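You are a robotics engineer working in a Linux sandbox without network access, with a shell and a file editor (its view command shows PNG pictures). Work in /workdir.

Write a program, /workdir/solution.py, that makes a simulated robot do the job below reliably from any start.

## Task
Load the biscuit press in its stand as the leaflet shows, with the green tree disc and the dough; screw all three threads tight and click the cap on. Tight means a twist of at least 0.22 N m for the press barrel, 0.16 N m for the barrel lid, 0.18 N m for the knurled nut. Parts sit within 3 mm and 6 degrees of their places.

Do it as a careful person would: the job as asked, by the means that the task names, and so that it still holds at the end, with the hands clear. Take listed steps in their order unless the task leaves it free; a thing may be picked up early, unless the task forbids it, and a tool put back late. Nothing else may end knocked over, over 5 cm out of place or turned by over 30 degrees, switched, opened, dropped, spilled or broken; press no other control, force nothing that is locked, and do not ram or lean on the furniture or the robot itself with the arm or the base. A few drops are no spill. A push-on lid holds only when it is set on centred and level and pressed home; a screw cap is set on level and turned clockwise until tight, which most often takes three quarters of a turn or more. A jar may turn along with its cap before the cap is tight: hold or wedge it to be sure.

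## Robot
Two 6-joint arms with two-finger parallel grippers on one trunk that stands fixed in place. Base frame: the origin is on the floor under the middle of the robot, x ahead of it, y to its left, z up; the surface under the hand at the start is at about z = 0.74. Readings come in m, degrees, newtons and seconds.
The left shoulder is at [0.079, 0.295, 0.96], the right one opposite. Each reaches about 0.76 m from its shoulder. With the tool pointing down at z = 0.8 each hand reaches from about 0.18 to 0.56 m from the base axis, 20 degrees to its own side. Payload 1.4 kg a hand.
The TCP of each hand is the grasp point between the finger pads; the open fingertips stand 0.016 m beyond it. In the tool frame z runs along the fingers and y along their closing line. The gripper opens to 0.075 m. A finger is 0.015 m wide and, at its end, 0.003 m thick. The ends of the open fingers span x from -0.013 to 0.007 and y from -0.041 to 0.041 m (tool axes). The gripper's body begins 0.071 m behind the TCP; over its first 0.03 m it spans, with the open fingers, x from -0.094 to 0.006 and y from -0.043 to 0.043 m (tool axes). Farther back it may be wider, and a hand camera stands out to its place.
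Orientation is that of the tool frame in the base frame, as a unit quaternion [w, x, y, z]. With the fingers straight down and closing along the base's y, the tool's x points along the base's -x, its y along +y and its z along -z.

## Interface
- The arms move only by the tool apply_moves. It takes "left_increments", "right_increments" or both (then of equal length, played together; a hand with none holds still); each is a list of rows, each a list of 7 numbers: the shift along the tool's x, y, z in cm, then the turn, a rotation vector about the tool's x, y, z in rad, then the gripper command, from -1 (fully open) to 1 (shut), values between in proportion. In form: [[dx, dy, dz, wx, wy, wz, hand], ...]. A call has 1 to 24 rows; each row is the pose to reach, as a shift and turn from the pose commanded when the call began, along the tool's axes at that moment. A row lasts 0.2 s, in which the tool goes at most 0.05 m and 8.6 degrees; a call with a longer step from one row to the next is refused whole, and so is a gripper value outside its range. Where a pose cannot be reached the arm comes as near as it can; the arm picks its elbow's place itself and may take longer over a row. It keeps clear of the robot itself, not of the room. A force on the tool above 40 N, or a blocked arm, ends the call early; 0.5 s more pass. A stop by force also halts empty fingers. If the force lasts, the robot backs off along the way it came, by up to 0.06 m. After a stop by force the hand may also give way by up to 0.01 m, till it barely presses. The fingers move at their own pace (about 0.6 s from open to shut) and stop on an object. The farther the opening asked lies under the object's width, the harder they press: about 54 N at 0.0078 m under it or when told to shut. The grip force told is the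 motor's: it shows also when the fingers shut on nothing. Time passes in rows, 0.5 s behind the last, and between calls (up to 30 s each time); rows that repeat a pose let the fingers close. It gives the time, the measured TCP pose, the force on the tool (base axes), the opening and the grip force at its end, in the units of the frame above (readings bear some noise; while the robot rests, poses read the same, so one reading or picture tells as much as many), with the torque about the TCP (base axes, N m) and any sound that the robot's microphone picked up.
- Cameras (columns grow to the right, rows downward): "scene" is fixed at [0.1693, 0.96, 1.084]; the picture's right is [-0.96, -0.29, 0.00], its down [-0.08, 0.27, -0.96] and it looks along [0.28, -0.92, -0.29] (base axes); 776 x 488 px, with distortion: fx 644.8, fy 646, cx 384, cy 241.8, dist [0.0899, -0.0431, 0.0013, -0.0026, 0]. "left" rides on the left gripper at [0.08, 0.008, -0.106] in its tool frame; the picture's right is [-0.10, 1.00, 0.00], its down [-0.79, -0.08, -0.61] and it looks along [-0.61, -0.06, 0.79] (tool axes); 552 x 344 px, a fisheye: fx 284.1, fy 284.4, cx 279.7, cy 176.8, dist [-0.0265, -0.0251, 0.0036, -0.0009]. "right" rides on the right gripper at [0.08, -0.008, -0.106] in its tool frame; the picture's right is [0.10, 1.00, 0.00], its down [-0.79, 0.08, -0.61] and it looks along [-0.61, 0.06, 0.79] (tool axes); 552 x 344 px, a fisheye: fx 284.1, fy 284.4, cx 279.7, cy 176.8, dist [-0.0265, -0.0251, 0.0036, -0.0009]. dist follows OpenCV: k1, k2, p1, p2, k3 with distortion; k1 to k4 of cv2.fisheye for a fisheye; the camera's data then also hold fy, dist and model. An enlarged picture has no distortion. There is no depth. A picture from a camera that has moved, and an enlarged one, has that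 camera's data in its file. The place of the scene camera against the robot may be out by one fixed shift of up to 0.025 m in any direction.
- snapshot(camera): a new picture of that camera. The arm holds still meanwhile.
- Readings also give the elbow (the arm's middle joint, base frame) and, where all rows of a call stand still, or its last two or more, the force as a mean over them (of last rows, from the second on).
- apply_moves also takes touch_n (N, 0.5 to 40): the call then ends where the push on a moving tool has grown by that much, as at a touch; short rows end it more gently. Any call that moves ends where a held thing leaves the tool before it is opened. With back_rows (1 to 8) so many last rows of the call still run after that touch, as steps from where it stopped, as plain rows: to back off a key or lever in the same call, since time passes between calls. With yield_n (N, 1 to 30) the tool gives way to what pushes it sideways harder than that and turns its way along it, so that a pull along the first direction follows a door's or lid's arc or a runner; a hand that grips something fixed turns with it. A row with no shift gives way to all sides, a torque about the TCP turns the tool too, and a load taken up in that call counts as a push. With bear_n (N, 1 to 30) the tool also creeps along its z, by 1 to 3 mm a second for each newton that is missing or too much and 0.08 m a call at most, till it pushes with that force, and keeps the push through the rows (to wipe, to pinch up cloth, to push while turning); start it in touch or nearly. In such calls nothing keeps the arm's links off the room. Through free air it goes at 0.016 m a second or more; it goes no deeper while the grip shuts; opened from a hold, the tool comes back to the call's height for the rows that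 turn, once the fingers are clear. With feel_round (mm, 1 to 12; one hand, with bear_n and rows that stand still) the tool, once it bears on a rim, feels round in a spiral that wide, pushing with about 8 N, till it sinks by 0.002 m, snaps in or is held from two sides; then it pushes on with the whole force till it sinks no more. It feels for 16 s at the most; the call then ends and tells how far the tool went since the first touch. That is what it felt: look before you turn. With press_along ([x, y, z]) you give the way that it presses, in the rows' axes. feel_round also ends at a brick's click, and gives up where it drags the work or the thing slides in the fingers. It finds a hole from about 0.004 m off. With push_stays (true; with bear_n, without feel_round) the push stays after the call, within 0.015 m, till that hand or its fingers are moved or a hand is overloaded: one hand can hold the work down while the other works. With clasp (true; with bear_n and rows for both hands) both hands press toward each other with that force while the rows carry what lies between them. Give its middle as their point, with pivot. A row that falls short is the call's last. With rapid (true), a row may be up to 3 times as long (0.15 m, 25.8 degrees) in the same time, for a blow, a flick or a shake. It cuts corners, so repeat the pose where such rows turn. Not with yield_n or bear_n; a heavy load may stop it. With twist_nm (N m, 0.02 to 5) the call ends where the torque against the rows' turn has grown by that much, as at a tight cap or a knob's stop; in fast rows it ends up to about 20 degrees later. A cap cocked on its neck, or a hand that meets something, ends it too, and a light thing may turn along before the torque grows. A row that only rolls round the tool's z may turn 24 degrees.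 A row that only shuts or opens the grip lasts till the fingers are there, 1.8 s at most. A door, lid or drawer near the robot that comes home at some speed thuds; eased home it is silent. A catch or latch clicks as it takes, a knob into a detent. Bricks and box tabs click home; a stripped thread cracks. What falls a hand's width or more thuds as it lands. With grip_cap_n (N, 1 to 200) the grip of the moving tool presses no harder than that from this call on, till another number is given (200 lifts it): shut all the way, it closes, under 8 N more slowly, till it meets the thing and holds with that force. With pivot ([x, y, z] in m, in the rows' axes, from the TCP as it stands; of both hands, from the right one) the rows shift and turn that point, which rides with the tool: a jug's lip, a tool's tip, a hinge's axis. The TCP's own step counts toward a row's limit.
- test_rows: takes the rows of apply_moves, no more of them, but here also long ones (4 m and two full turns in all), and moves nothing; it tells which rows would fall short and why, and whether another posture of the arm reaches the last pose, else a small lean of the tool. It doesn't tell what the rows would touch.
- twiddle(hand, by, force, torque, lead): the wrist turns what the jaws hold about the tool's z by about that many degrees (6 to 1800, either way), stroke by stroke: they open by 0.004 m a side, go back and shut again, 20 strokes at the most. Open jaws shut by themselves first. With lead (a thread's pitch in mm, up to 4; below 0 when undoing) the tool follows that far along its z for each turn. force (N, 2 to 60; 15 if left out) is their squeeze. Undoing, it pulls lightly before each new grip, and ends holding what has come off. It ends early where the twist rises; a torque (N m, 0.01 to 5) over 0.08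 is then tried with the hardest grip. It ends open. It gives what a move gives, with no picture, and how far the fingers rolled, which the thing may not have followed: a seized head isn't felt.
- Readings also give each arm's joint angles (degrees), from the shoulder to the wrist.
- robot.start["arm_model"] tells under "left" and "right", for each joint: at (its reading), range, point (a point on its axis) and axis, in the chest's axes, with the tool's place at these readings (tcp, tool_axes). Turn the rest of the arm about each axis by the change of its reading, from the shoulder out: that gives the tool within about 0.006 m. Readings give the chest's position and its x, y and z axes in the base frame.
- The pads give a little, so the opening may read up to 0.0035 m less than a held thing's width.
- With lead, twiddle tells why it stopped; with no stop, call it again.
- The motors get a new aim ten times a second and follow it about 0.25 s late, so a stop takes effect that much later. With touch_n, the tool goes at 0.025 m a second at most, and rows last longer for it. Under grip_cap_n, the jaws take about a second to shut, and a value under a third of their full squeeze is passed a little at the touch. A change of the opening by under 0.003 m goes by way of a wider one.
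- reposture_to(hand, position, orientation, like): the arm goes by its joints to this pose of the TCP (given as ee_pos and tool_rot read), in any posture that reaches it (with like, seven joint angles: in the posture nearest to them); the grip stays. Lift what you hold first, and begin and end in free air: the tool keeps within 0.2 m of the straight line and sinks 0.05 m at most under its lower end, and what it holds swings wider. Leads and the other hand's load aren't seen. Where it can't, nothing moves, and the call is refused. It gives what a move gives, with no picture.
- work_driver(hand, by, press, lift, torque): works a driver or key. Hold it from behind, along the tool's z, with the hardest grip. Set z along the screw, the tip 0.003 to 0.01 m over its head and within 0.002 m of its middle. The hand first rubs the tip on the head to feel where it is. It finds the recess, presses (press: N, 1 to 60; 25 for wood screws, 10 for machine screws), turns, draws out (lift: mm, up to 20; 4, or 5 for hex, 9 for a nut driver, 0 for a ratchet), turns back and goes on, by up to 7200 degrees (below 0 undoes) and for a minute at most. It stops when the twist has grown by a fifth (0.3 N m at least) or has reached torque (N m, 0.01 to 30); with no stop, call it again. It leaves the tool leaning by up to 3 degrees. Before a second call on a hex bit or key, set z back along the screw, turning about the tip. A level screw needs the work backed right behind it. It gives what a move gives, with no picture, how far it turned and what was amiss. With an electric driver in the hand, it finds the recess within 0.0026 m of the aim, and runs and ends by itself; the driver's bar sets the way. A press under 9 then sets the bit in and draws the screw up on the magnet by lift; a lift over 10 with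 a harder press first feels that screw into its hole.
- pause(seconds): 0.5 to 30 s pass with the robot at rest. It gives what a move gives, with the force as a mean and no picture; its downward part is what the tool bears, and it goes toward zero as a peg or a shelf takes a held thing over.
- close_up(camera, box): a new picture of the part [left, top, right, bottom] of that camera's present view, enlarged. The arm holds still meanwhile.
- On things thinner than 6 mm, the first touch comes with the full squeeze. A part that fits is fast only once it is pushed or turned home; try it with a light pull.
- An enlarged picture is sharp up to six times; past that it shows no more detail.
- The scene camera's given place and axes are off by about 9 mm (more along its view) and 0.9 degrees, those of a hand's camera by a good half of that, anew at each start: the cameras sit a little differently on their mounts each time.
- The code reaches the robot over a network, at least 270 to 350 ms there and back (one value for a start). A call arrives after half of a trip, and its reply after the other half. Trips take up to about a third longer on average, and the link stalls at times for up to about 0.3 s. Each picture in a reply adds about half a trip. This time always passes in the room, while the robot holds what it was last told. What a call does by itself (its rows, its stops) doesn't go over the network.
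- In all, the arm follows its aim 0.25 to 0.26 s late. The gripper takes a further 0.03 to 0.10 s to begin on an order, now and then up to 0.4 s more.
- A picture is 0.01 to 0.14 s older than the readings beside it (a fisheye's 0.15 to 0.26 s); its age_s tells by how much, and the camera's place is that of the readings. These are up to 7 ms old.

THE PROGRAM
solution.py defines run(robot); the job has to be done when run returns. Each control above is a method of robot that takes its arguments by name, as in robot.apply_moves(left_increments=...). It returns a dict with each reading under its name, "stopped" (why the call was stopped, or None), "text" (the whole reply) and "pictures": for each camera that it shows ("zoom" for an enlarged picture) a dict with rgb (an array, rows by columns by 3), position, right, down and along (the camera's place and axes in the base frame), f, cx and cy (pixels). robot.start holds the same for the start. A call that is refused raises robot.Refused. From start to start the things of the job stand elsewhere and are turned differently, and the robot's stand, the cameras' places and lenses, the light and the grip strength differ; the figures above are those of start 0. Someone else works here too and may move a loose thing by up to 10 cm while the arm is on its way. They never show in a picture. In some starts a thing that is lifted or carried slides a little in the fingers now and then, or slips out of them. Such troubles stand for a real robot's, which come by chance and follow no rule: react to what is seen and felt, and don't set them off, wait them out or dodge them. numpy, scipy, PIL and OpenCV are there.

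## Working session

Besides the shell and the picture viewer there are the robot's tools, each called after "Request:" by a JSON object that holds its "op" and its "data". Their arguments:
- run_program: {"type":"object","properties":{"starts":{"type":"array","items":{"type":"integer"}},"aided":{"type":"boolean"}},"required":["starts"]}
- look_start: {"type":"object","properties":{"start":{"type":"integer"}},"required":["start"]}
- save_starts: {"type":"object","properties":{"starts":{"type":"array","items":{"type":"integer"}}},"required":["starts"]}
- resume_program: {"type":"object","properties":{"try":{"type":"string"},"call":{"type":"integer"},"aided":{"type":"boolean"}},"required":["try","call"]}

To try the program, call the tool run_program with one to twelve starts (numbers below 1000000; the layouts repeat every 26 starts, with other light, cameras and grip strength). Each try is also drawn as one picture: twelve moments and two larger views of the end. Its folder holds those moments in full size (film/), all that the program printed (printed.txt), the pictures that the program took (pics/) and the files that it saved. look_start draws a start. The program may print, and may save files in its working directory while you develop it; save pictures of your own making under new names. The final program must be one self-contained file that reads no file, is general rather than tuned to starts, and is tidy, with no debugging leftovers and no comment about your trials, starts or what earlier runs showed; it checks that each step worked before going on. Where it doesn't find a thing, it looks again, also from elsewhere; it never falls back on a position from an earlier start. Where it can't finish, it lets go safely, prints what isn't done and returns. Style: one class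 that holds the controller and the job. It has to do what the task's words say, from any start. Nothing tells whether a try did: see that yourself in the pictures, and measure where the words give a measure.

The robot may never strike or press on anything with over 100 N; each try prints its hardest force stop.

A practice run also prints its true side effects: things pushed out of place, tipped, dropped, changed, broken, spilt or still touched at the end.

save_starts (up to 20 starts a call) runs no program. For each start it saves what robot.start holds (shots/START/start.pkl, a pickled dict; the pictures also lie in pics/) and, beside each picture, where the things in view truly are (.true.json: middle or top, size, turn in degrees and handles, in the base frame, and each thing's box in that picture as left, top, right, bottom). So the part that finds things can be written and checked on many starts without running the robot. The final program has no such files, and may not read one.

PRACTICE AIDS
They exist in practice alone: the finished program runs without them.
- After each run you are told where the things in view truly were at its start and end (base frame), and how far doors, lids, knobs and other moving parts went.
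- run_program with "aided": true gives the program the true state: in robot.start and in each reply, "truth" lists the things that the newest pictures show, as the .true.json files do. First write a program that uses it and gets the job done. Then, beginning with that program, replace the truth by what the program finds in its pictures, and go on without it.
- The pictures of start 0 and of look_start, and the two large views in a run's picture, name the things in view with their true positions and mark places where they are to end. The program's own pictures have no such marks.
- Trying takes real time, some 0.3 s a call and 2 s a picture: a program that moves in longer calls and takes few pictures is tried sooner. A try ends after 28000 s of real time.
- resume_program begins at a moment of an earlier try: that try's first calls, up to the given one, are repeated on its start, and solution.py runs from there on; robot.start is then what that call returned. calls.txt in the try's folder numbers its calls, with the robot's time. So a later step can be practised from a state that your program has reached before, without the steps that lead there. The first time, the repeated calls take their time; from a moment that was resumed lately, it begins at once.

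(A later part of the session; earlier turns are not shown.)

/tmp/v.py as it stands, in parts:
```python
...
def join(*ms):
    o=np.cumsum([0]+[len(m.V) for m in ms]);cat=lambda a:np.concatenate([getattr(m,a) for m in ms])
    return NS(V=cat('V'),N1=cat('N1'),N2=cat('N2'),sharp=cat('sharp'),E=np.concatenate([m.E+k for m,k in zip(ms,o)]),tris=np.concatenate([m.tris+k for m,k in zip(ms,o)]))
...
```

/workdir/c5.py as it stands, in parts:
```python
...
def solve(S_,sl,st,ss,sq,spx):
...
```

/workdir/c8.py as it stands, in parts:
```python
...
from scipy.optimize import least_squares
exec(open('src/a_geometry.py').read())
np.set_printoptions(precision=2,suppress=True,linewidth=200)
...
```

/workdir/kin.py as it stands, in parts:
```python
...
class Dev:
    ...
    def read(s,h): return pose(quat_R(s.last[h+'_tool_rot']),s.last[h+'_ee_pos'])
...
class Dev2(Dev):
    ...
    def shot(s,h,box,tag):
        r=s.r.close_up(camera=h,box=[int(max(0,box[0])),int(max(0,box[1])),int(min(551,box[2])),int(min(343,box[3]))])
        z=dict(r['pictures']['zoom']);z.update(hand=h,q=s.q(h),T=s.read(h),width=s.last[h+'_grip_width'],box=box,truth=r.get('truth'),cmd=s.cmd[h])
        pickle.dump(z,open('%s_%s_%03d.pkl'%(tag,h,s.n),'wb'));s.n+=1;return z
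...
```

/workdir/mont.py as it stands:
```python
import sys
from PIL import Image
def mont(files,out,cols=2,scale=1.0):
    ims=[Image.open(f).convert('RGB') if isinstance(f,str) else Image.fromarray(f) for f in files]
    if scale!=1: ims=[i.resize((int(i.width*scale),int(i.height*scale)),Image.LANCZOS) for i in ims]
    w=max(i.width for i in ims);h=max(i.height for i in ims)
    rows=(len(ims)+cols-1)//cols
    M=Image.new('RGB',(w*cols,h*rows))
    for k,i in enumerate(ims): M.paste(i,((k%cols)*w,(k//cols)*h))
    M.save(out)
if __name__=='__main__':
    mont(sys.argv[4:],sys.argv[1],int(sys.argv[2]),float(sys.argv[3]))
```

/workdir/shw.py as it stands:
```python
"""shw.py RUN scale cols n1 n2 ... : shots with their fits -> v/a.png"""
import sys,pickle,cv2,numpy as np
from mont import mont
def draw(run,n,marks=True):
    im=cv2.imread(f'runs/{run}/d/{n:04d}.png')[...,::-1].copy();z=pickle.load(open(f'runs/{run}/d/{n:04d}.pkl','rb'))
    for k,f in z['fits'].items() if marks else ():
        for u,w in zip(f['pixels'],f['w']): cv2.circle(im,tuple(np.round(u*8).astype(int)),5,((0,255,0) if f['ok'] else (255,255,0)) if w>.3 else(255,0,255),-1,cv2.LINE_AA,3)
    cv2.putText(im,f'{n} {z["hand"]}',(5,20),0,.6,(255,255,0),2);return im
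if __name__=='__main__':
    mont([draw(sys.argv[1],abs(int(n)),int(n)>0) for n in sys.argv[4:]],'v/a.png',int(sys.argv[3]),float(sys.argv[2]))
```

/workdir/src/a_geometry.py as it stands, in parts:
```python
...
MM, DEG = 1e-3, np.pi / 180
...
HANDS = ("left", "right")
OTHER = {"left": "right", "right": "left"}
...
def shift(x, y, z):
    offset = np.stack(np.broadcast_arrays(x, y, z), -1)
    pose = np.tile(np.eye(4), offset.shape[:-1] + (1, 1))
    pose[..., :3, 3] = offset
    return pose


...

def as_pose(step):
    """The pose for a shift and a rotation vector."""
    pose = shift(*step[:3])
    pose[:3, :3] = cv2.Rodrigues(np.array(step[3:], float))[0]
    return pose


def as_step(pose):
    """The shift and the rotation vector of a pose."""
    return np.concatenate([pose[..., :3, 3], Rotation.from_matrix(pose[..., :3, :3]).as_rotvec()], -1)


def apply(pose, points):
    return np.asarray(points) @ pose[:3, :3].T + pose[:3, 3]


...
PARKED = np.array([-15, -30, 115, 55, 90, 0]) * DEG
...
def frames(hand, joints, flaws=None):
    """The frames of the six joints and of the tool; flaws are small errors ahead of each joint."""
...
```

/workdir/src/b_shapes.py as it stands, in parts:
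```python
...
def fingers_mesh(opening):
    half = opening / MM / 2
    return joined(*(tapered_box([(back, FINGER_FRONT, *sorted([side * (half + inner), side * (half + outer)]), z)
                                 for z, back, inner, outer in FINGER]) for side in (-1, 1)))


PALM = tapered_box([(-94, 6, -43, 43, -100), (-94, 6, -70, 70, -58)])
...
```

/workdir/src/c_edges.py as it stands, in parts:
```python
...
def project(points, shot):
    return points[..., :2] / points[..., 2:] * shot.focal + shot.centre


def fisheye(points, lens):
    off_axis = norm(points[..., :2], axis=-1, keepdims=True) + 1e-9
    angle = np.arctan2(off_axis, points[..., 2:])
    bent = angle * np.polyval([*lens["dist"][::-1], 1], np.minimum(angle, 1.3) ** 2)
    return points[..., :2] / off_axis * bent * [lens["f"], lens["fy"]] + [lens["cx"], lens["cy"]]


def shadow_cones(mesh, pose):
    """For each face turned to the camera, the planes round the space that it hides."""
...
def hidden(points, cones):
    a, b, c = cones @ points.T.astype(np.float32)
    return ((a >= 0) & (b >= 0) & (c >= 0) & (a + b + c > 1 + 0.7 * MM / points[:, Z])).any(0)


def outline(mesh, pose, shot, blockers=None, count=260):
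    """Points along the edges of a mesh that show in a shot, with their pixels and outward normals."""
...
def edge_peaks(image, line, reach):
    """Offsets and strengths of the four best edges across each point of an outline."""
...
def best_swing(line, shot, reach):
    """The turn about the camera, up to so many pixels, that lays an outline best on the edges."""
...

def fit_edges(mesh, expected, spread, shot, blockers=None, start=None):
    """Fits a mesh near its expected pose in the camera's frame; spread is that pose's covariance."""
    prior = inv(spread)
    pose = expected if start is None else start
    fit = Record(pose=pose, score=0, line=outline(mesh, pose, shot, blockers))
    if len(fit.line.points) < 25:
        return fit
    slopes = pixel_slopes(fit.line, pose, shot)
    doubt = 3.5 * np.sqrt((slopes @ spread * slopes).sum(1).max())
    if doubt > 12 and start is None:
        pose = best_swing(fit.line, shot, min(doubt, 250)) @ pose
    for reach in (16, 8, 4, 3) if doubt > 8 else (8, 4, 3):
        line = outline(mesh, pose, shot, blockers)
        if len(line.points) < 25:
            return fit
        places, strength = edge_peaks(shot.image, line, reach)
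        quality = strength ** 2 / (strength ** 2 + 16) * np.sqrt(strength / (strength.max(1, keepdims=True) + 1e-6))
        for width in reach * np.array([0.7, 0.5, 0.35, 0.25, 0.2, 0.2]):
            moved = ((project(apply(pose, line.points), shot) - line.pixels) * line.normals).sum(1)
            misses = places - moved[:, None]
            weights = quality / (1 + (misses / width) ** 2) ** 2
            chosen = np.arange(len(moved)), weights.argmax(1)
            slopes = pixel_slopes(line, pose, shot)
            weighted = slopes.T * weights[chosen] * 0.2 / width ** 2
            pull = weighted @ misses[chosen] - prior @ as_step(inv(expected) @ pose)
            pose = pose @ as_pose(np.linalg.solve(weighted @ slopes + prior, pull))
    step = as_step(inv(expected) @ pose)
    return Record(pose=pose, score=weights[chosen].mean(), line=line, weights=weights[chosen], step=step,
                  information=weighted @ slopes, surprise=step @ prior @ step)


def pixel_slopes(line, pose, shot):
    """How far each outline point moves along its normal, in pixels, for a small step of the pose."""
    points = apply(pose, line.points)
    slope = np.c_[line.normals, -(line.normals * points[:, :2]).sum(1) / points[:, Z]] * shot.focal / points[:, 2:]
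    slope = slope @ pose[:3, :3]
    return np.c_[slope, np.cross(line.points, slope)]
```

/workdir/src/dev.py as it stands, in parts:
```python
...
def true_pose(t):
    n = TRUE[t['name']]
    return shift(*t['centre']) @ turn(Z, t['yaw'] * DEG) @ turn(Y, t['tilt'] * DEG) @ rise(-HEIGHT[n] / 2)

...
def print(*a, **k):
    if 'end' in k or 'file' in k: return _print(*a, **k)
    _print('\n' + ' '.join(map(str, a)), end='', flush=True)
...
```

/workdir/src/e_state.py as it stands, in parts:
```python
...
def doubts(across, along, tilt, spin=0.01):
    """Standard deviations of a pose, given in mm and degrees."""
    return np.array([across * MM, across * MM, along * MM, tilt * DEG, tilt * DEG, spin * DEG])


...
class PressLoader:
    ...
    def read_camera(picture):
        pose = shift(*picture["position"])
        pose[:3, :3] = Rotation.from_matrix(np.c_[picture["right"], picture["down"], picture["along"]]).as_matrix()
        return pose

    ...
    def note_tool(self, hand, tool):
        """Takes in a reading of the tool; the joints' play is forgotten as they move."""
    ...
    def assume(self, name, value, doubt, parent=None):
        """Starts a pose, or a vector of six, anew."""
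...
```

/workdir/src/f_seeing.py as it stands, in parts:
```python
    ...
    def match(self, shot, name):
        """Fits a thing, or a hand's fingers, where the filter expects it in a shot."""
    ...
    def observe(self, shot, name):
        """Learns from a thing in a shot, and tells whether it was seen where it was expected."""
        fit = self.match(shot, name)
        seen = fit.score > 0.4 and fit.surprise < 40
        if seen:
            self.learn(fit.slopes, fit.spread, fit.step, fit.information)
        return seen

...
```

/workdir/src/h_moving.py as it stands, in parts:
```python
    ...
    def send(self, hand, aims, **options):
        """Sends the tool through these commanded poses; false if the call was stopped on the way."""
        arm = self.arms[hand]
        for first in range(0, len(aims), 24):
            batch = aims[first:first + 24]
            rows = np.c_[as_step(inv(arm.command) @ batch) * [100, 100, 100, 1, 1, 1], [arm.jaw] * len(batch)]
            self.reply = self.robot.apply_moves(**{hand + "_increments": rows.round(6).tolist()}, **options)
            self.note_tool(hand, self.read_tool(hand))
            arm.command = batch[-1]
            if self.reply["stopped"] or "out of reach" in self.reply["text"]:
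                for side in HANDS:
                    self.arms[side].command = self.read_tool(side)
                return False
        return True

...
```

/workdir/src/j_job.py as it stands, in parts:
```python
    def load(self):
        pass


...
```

```bash
cd /workdir && cat > off.py <<'E'
"""offline helpers: loads the program's code and saved shots"""
import glob,pickle,sys,time
exec(compile(''.join(open(f).read() for f in sorted(glob.glob('/workdir/src/[a-z]_*.py')))+open('/workdir/src/dev.py').read().split('class Spy')[0],'prog','exec'))
SURVEYS=sorted(glob.glob('/workdir/runs/02[345]_start*'),key=lambda r:int(r[-2:]))
def blank(cls=None):
    return (cls or PressLoader)(Record(start=pickle.load(open('/workdir/shots/0/start.pkl','rb'))))
def wides(run):
    for f in sorted(glob.glob(run+'/d/w*.pkl')):
        z=pickle.load(open(f,'rb'));z['rgb']=cv2.imread(f[:-3]+'png')[...,::-1].copy();z['file']=f;yield z
def truth(run): return pickle.load(open(run+'/truth.pkl','rb'))
def zoom(f):
    z=pickle.load(open(f,'rb'));rgb=cv2.imread(f[:-3]+'png')[...,::-1].copy()
    return Record(rgb=rgb,maps={},image=cv2.GaussianBlur(rgb.astype(np.float32),(0,0),.7),fingers={h:fingers_mesh(z['opening'][h]) for h in HANDS},file=f,**z)
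E
cat > c10.py <<'E'
from off import *
P={'stand':[45,45,24],'ring':[26,0,18],'disc':[17,0,5],'heart':[17,0,5],'star':[17,0,5],'dough':[0,0,50],'plunger':[0,0,8],'lid':[0,0,10],'bar':[35,0,7],'nut':[13,0,11],'cap':[0,0,20],'coaster':[0,0,6],'barrel':[0,0,74],'table':[0,0,0]}
C={k:[] for k in P};crops={k:[] for k in P}
for run in SURVEYS:
    T=truth(run)
    for z in wides(run):
        if z['tag']=='raw': continue
        eye=inv(z['camera']);tool=eye@z['poses'][z['hand']];cones=np.concatenate([shadow_cones(m,tool) for m in (PALM,fingers_mesh(.075),fingers_mesh(.068),fingers_mesh(.082))],1)
        for n in P:
            if n=='table': p=np.array(T['lid']['centre'])+[0,.045,-.017]
            else:
                p=apply(true_pose(T[n]),np.array(P[n])*MM);d=(z['camera'][:3,3]-p)*[1,1,0];d/=norm(d)
                p=p+d*{'barrel':.0228,'plunger':.013}.get(n,0)
            c=apply(eye,p);u=np.round(fisheye(c,z['lens'])-.5).astype(int)
            if 40<u[0]<512 and 22<u[1]<260 and norm(c)<.62 and not hidden(c[None],cones)[0]:
                C[n].append(z['rgb'][u[1],u[0]]);crops[n].append(z['rgb'][u[1]-22:u[1]+22,u[0]-22:u[0]+22])
for n,c in C.items():
    h=cv2.cvtColor(np.array([c],np.float32)/255,cv2.COLOR_RGB2HSV)[0];h[:,0]=(h[:,0]+60)%360-60
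    print('%-8s'%n,len(c),*[np.percentile(h[:,k]*[1,100,100][k],[4,15,50,85,96]).round() for k in range(3)])
im=np.vstack([np.hstack(c[::len(c)//30][:30]) for n,c in crops.items() if n in('ring','disc','dough','plunger','bar','nut','cap','barrel','heart')]);cv2.imwrite('v/a.png',im[...,::-1])
E
python3 c10.py; cat runs/02[345]*/log.txt | grep -o '\(MISS-\)\?[a-z]* [01]\.[0-9][0-9]' | sed 's/MISS-//' | python3 -c "
import sys,collections,numpy as np
d=collections.defaultdict(list)
for l in sys.stdin:
    if len(l.split())==2: d[l.split()[0]].append(float(l.split()[1]))
for k,v in d.items(): print(k,len(v),np.percentile(v,[0,10,25,50,90]).round(2))"
```

```text
left 52 [0.2  0.39 0.63 0.7  0.77]
stand 208 [0.26 0.44 0.61 0.7  0.78]
disc 25 [0.41 0.43 0.47 0.77 0.84]
plunger 26 [0.47 0.51 0.6  0.64 0.74]
lid 26 [0.39 0.46 0.53 0.66 0.75]
nut 24 [0.33 0.53 0.55 0.58 0.65]
cap 24 [0.55 0.58 0.65 0.68 0.8 ]
ring 23 [0.4  0.42 0.46 0.48 0.53]
barrel 25 [0.32 0.35 0.38 0.4  0.49]
coaster 25 [0.23 0.36 0.44 0.48 0.58]
right 52 [0.49 0.67 0.74 0.78 0.83]
bar 23 [0.38 0.45 0.48 0.53 0.62]
dough 21 [0.07 0.11 0.67 0.78 0.82]Traceback (most recent call last):
  File "/workdir/c10.py", line 12, in <module>
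    p=apply(true_pose(T[n]),np.array(P[n])*MM);d=(z['camera'][:3,3]-p)*[1,1,0];d/=norm(d)
                      ~^^^
KeyError: 'heart'
```

View /workdir/v/a.png

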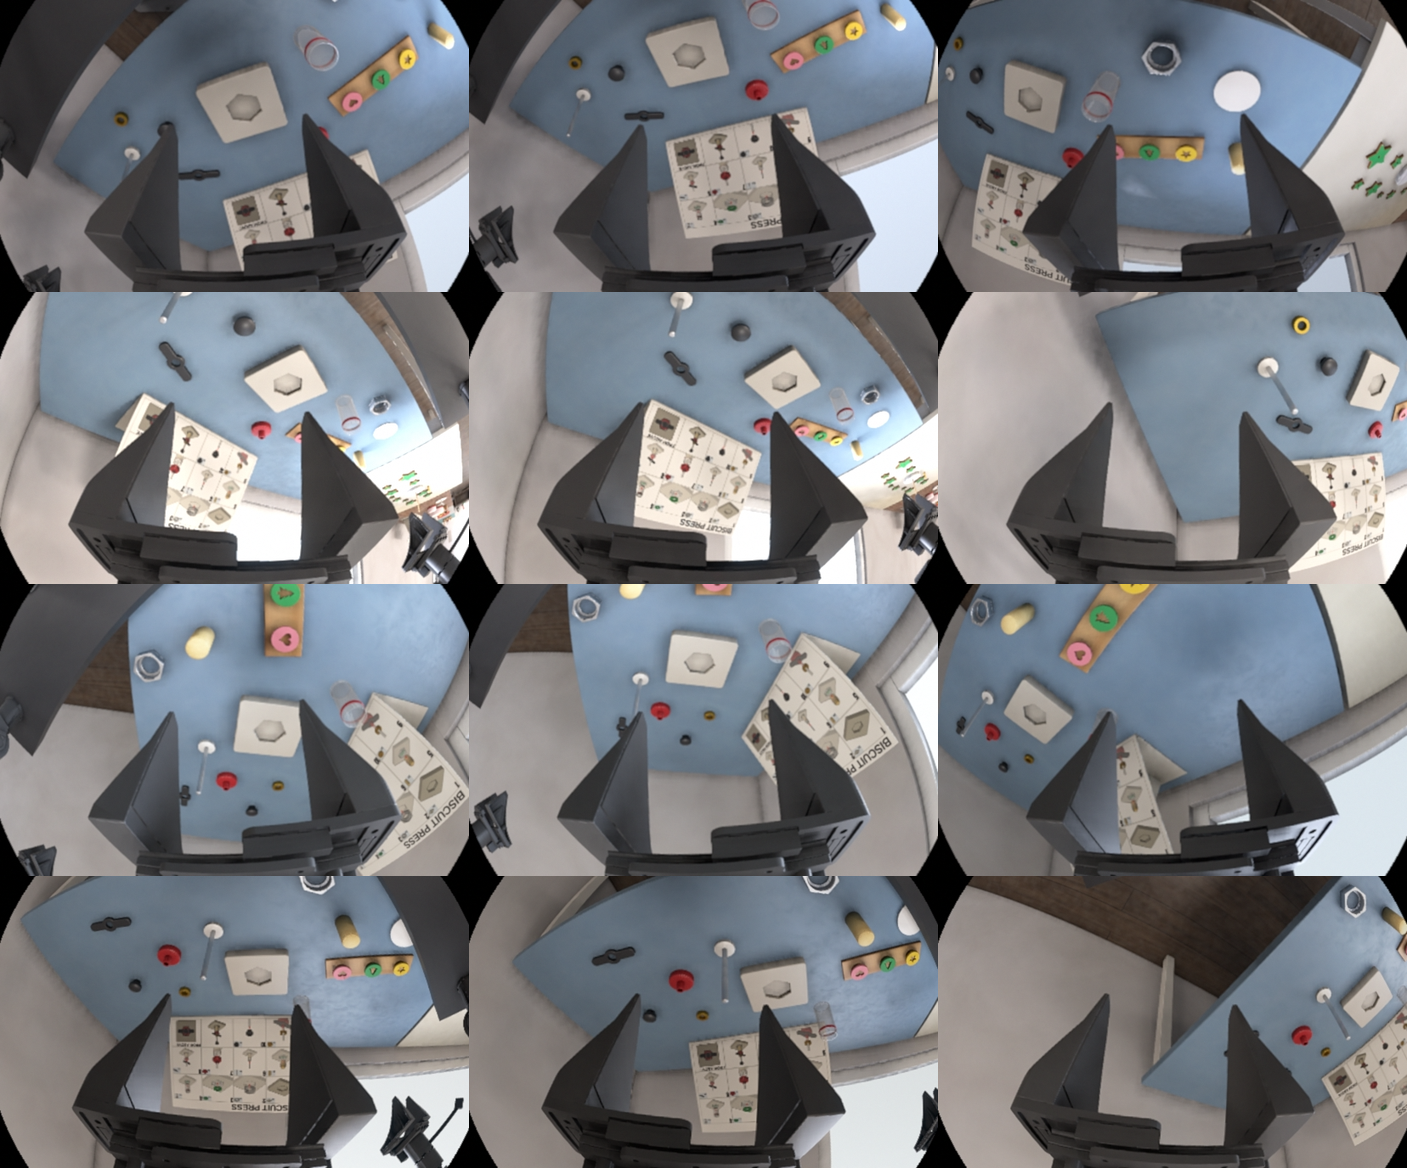

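```bash
cd /workdir && sed -i "s/        for n in P:/        for n in [n for n in P if n in T or n=='table']:/" c10.py && python3 c10.py; cat > low.py <<'E'
"""low.py glob name lo hi count scale cols : shots whose fit of name scored in [lo,hi] -> v/b.png"""
import glob,pickle,sys,cv2
from shw import draw,mont
L=[]
for f in sorted(glob.glob(f'runs/{sys.argv[1]}/d/0*.pkl')):
    z=pickle.load(open(f,'rb'))
    for n in sys.argv[2].split(','):
        if n in z['fits'] and float(sys.argv[3])<z['fits'][n]['score']<float(sys.argv[4]): L.append((f.split('/')[1],int(f[-8:-4]),round(float(z['fits'][n]['score']),2)))
n=len(L);L=L[::max(1,n//int(sys.argv[5]))][:int(sys.argv[5])];print(n,L)
mont([draw(r,k) for r,k,s in L],'v/b.png',int(sys.argv[7]),float(sys.argv[6]))
E
python3 low.py '02[345]*' stand,left 0 .42 10 .5 5
```

```text
stand    106 [25. 28. 32. 38. 73.] [ 5. 10. 15. 20. 23.] [58. 65. 74. 88. 95.]
ring     79 [-18.  25. 210. 228. 268.] [ 1.  2.  8. 18. 25.] [31. 37. 58. 82. 93.]
disc     67 [ 29.  45. 128. 139. 159.] [19. 36. 45. 52. 57.] [41. 47. 53. 64. 70.]
heart    76 [-12.  -8.  -1.  15.  29.] [22. 34. 38. 46. 54.] [50. 58. 78. 89. 96.]
star     56 [ 31.  35.  43.  48. 184.] [12. 49. 63. 69. 75.] [43. 61. 78. 91. 98.]
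dough    51 [36. 37. 40. 44. 57.] [25. 32. 39. 44. 46.] [55. 63. 79. 94. 98.]
plunger  81 [ 18.  25.  30.  90. 214.] [ 2.  4.  8. 14. 18.] [ 35.  52.  80.  93. 100.]
lid      78 [-4. -3. -1.  0.  1.] [61. 67. 76. 83. 87.] [35. 38. 50. 58. 67.]
bar      64 [-60.   0.  30. 223. 250.] [ 1.  3.  8. 14. 19.] [16. 20. 25. 36. 43.]
nut      65 [ 34.  37.  43. 204. 211.] [ 5. 14. 58. 75. 87.] [15. 28. 42. 60. 88.]
cap      72 [-60.   0.  25. 215. 251.] [ 1.  3.  8. 14. 18.] [17. 21. 29. 38. 45.]
coaster  32 [-15.   0.  24.  98. 238.] [ 1.  2.  4. 10. 16.] [ 64.  79.  88.  99. 100.]
barrel   84 [-44. -21.  -2. 126. 226.] [ 2.  4. 13. 43. 54.] [35. 40. 50. 61. 67.]
table    75 [197. 203. 209. 213. 220.] [ 9. 12. 17. 24. 29.] [40. 44. 51. 66. 70.]
23 [('024_start55', 41, 0.36), ('024_start59', 13, 0.42), ('024_start61', 7, 0.25), ('024_start64', 40, 0.38), ('025_start67', 43, 0.32), ('025_start69', 11, 0.42), ('025_start70', 40, 0.42), ('025_start71', 5, 0.3), ('025_start71', 44, 0.4), ('025_start72', 40, 0.42)]
```

View /workdir/v/a.png

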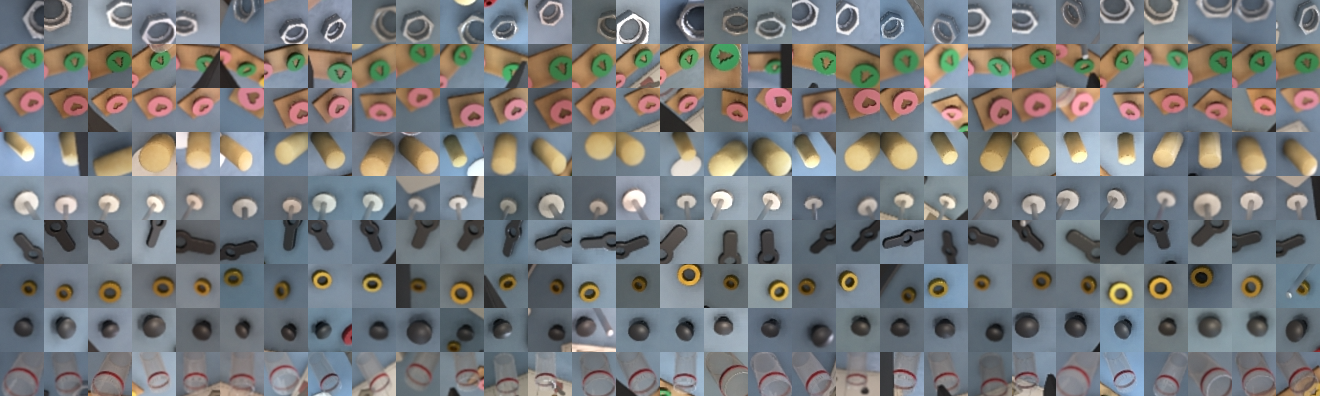

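View /workdir/v/b.png

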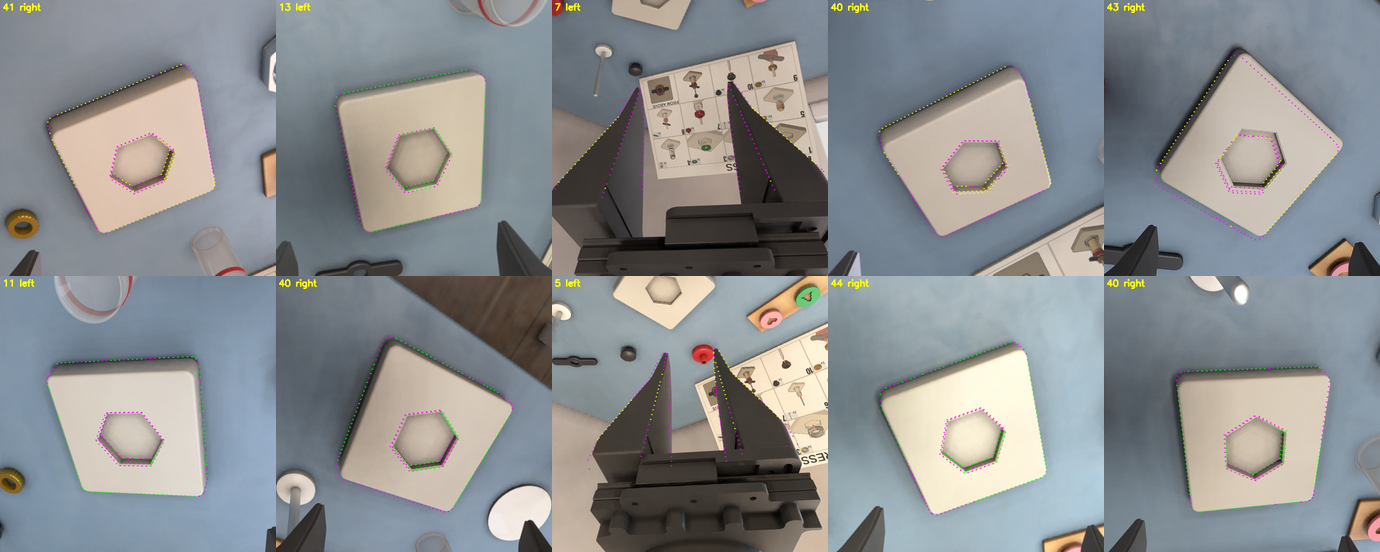

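```bash
cd /workdir && cat >> off.py <<'E'
def loader(run,cls=None):
    d=blank(cls)
    for z in wides(run):
        h=z['hand'];d.arms[h].lens=dict(z['lens'],rgb=z['rgb']);d.arms[h].mount=d.value[h,'camera']=inv(frames(h,z['joints'][h])[6])@d.read_camera(z['lens'])
    for h in HANDS: d.arms[h].joints=PARKED
    return d
E
cat > c11.py <<'E'
from off import *
from multiprocessing import Pool
def replay(run):
    d=loader(run);T=truth(run);out=[]
    d.assume('stand',true_pose(T['stand']),doubts(20,.3,.1,5))
    for f in sorted(glob.glob(run+'/d/0*.pkl')):
        s=zoom(f);d.note_tool(s.hand,s.tool);d.arms[OTHER[s.hand]].joints=PARKED
        for n in s.fits:
            if n not in('stand',*HANDS): continue
            fit=d.match(s,n);d.observe(s,n);out.append((n,fit.score,getattr(fit,'surprise',0),f[-13:-4]))
    return out
with Pool() as p: R=sum(p.map(replay,SURVEYS),[])
for n in('stand',*HANDS): print(n,np.percentile([r[1] for r in R if r[0]==n],[0,5,10,25,50,90]),np.percentile([r[2] for r in R if r[0]==n],[50,90,100]))
print([(r[0],round(float(r[1]),2),r[3]) for r in R if r[1]<.5])
E
nproc; export OMP_NUM_THREADS=1; python3 - <<'E'
p='src/a_geometry.py';s=open(p).read()
a=s.index('def as_pose');b=s.index('def apply')
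s=s[:a]+'''def as_pose(step):
    """The pose that a screw motion leads to, given as a shift and a rotation vector."""
    way, spin = np.array(step, float).reshape(2, 3)
    pose = shift(*way + np.cross(spin, way / 2 + np.cross(spin, way) / 6))
    pose[:3, :3] = cv2.Rodrigues(spin)[0]
    return pose


def as_step(pose):
    """The screw motion that leads to a pose."""
    place, spin = pose[..., :3, 3], Rotation.from_matrix(pose[..., :3, :3]).as_rotvec()
    return np.concatenate([place - np.cross(spin, place / 2 - np.cross(spin, place) / 12), spin], -1)


'''+s[b:]
open(p,'w').write(s)
p='src/h_moving.py';s=open(p).read()
s=s.replace('''            rows = np.c_[as_step(inv(arm.command) @ batch) * [100, 100, 100, 1, 1, 1], [arm.jaw] * len(batch)]
''','''            moves = inv(arm.command) @ batch
            rows = np.c_[100 * moves[:, :3, 3], as_step(moves)[:, 3:], [arm.jaw] * len(batch)]
''')
open(p,'w').write(s)
E
time python3 c11.py
sed -i 's/    for reach in (16, 8, 4, 3) if doubt > 8 else (8, 4, 3):/    for reach in [32] * int(doubt > 60) + [16] * int(doubt > 8) + [8, 4, 3]:/' src/c_edges.py;  python3 c11.py
```

```text
2
stand [0.27 0.41 0.44 0.57 0.69 0.78] [ 2.26  6.27 16.23]
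left [0.16 0.25 0.48 0.61 0.7  0.77] [1.95 4.2  7.45]
right [0.41 0.58 0.66 0.74 0.77 0.83] [1.49 4.14 8.57]
[('right', 0.41, '52/d/0032'), ('right', 0.42, '52/d/0034'), ('stand', 0.43, '54/d/0011'), ('stand', 0.5, '55/d/0035'), ('stand', 0.47, '55/d/0037'), ('stand', 0.47, '55/d/0039'), ('stand', 0.36, '55/d/0041'), ('stand', 0.44, '56/d/0033'), ('stand', 0.46, '56/d/0035'), ('stand', 0.44, '56/d/0037'), ('stand', 0.39, '56/d/0039'), ('stand', 0.5, '57/d/0043'), ('stand', 0.43, '58/d/0009'), ('stand', 0.4, '58/d/0011'), ('stand', 0.42, '59/d/0011'), ('stand', 0.43, '59/d/0013'), ('stand', 0.46, '59/d/0036'), ('stand', 0.46, '59/d/0040'), ('stand', 0.36, '59/d/0042'), ('left', 0.27, '61/d/0007'), ('stand', 0.47, '61/d/0035'), ('stand', 0.46, '62/d/0009'), ('stand', 0.38, '62/d/0011'), ('stand', 0.47, '63/d/0009'), ('left', 0.47, '64/d/0007'), ('stand', 0.44, '64/d/0036'), ('stand', 0.46, '64/d/0038'), ('stand', 0.41, '64/d/0040'), ('stand', 0.35, '64/d/0042'), ('stand', 0.41, '66/d/0044'), ('stand', 0.41, '69/d/0011'), ('stand', 0.43, '70/d/0036'), ('left', 0.33, '71/d/0005'), ('left', 0.24, '71/d/0007'), ('stand', 0.48, '71/d/0042'), ('stand', 0.4, '71/d/0044'), ('stand', 0.43, '72/d/0036'), ('stand', 0.49, '72/d/0038'), ('stand', 0.45, '72/d/0040'), ('stand', 0.33, '72/d/0042'), ('left', 0.16, '75/d/0005'), ('left', 0.21, '75/d/0007'), ('stand', 0.44, '75/d/0036'), ('stand', 0.38, '75/d/0038'), ('stand', 0.41, '75/d/0040'), ('stand', 0.27, '75/d/0042'), ('stand', 0.48, '76/d/0011'), ('stand', 0.49, '76/d/0013')]
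stand [0.27 0.41 0.44 0.58 0.7  0.78] [ 2.37  6.88 16.79]
left [0.23 0.25 0.48 0.62 0.7  0.77] [1.97 4.17 7.44]
right [0.42 0.58 0.66 0.74 0.77 0.83] [1.48 4.15 8.69]
[('right', 0.42, '52/d/0032'), ('right', 0.43, '52/d/0034'), ('stand', 0.47, '55/d/0037'), ('stand', 0.47, '55/d/0039'), ('stand', 0.36, '55/d/0041'), ('stand', 0.44, '56/d/0033'), ('stand', 0.46, '56/d/0035'), ('stand', 0.44, '56/d/0037'), ('stand', 0.39, '56/d/0039'), ('stand', 0.5, '57/d/0043'), ('stand', 0.44, '58/d/0009'), ('stand', 0.39, '58/d/0011'), ('stand', 0.42, '59/d/0011'), ('stand', 0.43, '59/d/0013'), ('stand', 0.46, '59/d/0036'), ('stand', 0.46, '59/d/0040'), ('stand', 0.37, '59/d/0042'), ('left', 0.26, '61/d/0007'), ('stand', 0.47, '61/d/0035'), ('stand', 0.46, '62/d/0009'), ('stand', 0.38, '62/d/0011'), ('left', 0.47, '64/d/0007'), ('stand', 0.44, '64/d/0036'), ('stand', 0.46, '64/d/0038'), ('stand', 0.41, '64/d/0040'), ('stand', 0.36, '64/d/0042'), ('stand', 0.45, '66/d/0038'), ('stand', 0.41, '66/d/0044'), ('stand', 0.42, '69/d/0011'), ('stand', 0.44, '70/d/0036'), ('left', 0.31, '71/d/0005'), ('left', 0.24, '71/d/0007'), ('stand', 0.48, '71/d/0042'), ('stand', 0.4, '71/d/0044'), ('stand', 0.43, '72/d/0036'), ('stand', 0.49, '72/d/0038'), ('stand', 0.45, '72/d/0040'), ('stand', 0.33, '72/d/0042'), ('left', 0.24, '75/d/0005'), ('left', 0.23, '75/d/0007'), ('stand', 0.44, '75/d/0036'), ('stand', 0.39, '75/d/0038'), ('stand', 0.42, '75/d/0040'), ('stand', 0.27, '75/d/0042'), ('stand', 0.48, '76/d/0011'), ('stand', 0.48, '76/d/0013')]
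real	0m14.383s
user	0m25.217s
sys	0m1.123s
```

```bash
cd /workdir && python3 shw.py 025_start75 1.25 2 42 5
```

```text
(no output)
```

View /workdir/v/a.png

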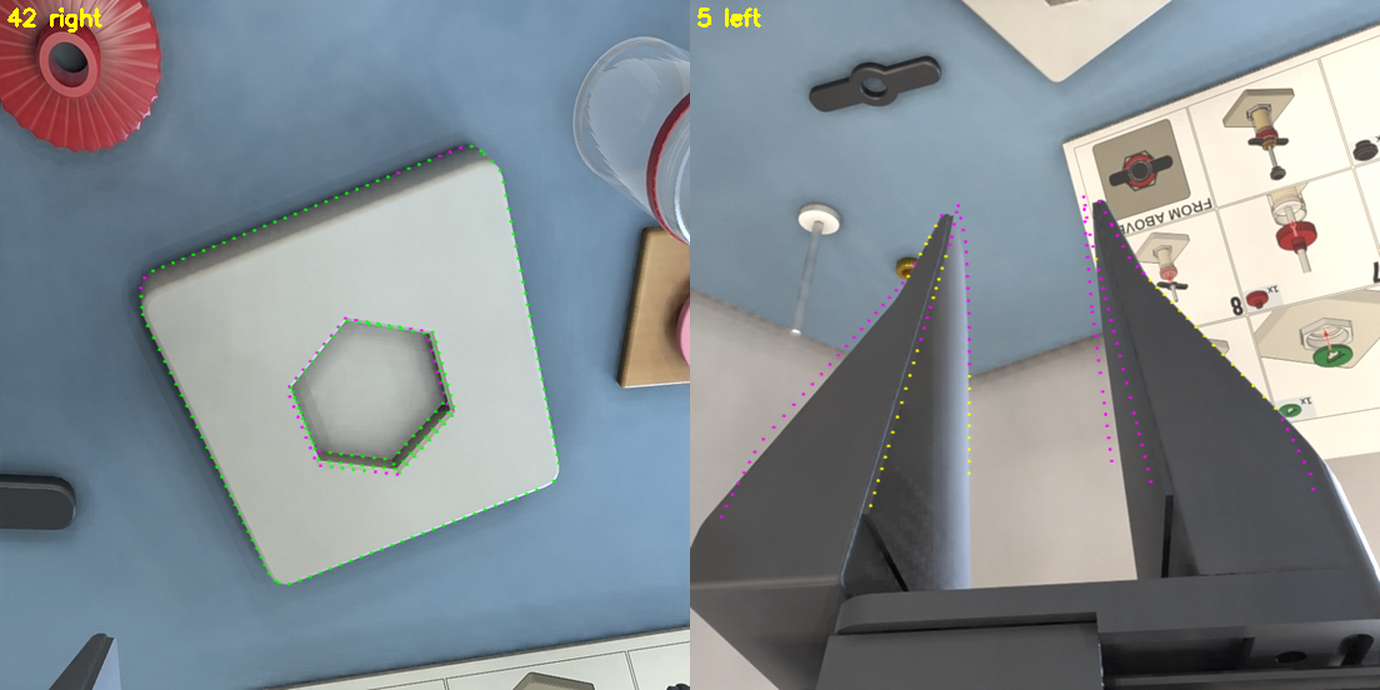

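```bash
cd /workdir && export OMP_NUM_THREADS=1; python3 - <<'E'
p='src/c_edges.py';s=open(p).read()
a=s.index('def fit_edges');b=s.index('def pixel_slopes')
s=s[:a]+'''def fit_edges(mesh, expected, spread, shot, blockers=None):
    """Fits a mesh near its expected pose in the camera's frame; spread is that pose's covariance.
    Where that leaves much room, the best of several starts is taken."""
    best = Record(pose=expected, score=0, surprise=0, line=outline(mesh, expected, shot, blockers))
    if len(best.line.points) < 25:
        return best
    slopes = pixel_slopes(best.line, expected, shot)
    doubt = 3.5 * np.sqrt((slopes @ spread * slopes).sum(1).max())
    draws = np.random.default_rng(0).multivariate_normal(np.zeros(6), spread, 4)
    for draw in np.r_[[np.zeros(6)], draws, -draws][:9 if doubt > 20 else 1]:
        pose = expected @ as_pose(draw)
        line = outline(mesh, pose, shot, blockers)
        if doubt > 12 and len(line.points):
            pose = best_swing(line, shot, min(doubt, 250)) @ pose
        fit = refine(mesh, pose, expected, inv(spread), shot, blockers, (16, 8, 4, 3) if doubt > 8 else (8, 4, 3))
        if fit and fit.score - fit.surprise / 300 > best.score - best.surprise / 300:
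            best = fit
        if best.score > 0.65:
            break
    return best


def refine(mesh, pose, expected, prior, shot, blockers, reaches):
    """Draws a mesh's outline onto the edges within so many pixels, ever more narrowly."""
    for reach in reaches:
        line = outline(mesh, pose, shot, blockers)
        if len(line.points) < 25:
            return None
        places, strength = edge_peaks(shot.image, line, reach)
        quality = strength ** 2 / (strength ** 2 + 16) * np.sqrt(strength / (strength.max(1, keepdims=True) + 1e-6))
        for width in reach * np.array([0.7, 0.5, 0.35, 0.25, 0.2, 0.2]):
            moved = ((project(apply(pose, line.points), shot) - line.pixels) * line.normals).sum(1)
            misses = places - moved[:, None]
            weights = quality / (1 + (misses / width) ** 2) ** 2
            chosen = np.arange(len(moved)), weights.argmax(1)
            slopes = pixel_slopes(line, pose, shot)
            weighted = slopes.T * weights[chosen] * 0.2 / width ** 2
            pull = weighted @ misses[chosen] - prior @ as_step(inv(expected) @ pose)
            pose = pose @ as_pose(np.linalg.solve(weighted @ slopes + prior, pull))
    step = as_step(inv(expected) @ pose)
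    return Record(pose=pose, score=weights[chosen].mean(), line=line, weights=weights[chosen], step=step,
                  information=weighted @ slopes, surprise=step @ prior @ step)


'''+s[b:]
open(p,'w').write(s)
E
time python3 c11.py; cat > c12.py <<'E'
from off import *
run=[r for r in SURVEYS if r.endswith(sys.argv[1])][0];d=loader(run);T=truth(run);d.assume('stand',true_pose(T['stand']),doubts(20,.3,.1,5))
for f in sorted(glob.glob(run+'/d/0*.pkl')):
    s=zoom(f);d.note_tool(s.hand,s.tool);d.arms[OTHER[s.hand]].joints=PARKED
    for n in s.fits:
        if n in('stand',*HANDS):
            fit=d.match(s,n);d.observe(s,n);print(f[-8:-4],n,'%.2f %.2f'%(fit.score,s.fits[n]['score']),as_step(inv(s.fits[n]['pose'])@fit.pose)*U,np.abs(fit.pose[:3,:3].T@fit.pose[:3,:3]-np.eye(3)).max().round(5),round(s.focal))
E
python3 c12.py 75
```

```text
stand [0.33 0.46 0.52 0.67 0.72 0.78] [ 2.22  6.27 15.12]
left [0.26 0.28 0.48 0.62 0.7  0.77] [1.97 4.23 7.44]
right [0.46 0.58 0.66 0.74 0.77 0.83] [1.49 4.13 9.52]
[('right', 0.46, '52/d/0034'), ('stand', 0.43, '54/d/0011'), ('stand', 0.5, '55/d/0035'), ('stand', 0.47, '55/d/0037'), ('stand', 0.47, '55/d/0039'), ('stand', 0.36, '55/d/0041'), ('stand', 0.44, '56/d/0033'), ('stand', 0.47, '56/d/0035'), ('stand', 0.44, '56/d/0037'), ('stand', 0.39, '56/d/0039'), ('stand', 0.5, '57/d/0043'), ('stand', 0.49, '59/d/0036'), ('stand', 0.46, '59/d/0040'), ('stand', 0.4, '59/d/0042'), ('left', 0.27, '61/d/0007'), ('stand', 0.47, '61/d/0035'), ('left', 0.47, '64/d/0007'), ('stand', 0.44, '70/d/0036'), ('left', 0.33, '71/d/0005'), ('left', 0.29, '71/d/0007'), ('stand', 0.43, '72/d/0036'), ('stand', 0.5, '72/d/0038'), ('stand', 0.45, '72/d/0040'), ('stand', 0.33, '72/d/0042'), ('left', 0.26, '75/d/0005'), ('left', 0.28, '75/d/0007')]
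0005 left 0.26 0.24 [-0.09 -0.12  0.28  0.09  0.05 -0.04] 0.0 468
0007 left 0.28 0.20 [-1.02 -0.97 -2.6   0.17  0.03 -0.09] 0.0 468
0009 stand 0.72 0.72 [ 0.  0.  0. -0.  0. -0.] 0.0 550
0011 stand 0.73 0.73 [ 0.   -0.01  0.   -0.02 -0.01  0.  ] 0.0 800
0013 stand 0.72 0.72 [-0.    0.    0.    0.01 -0.    0.  ] 0.0 753
0015 stand 0.65 0.65 [ 0.01 -0.02 -0.02 -0.    0.01 -0.01] 0.0 972
0032 right 0.68 0.78 [-0.01  0.01  0.02  0.02 -0.01  0.07] 0.0 461
0034 right 0.79 0.80 [-0.01  0.01  0.01  0.01 -0.01  0.03] 0.0 423
0036 stand 0.68 0.63 [ 0.18  0.18 -0.19  0.05 -0.44 -0.36] 0.0 599
0038 stand 0.78 0.35 [-0.28  4.58 -2.82  0.17 -0.69 -0.48] 0.0 969
0040 stand 0.77 0.69 [ 0.44  0.37 -0.61  0.07 -0.29 -0.17] 0.0 934
0042 stand 0.75 0.73 [ 0.15  0.01 -0.22 -0.02 -0.2  -0.05] 0.0 790
real	0m19.048s
user	0m36.073s
sys	0m1.257s
```

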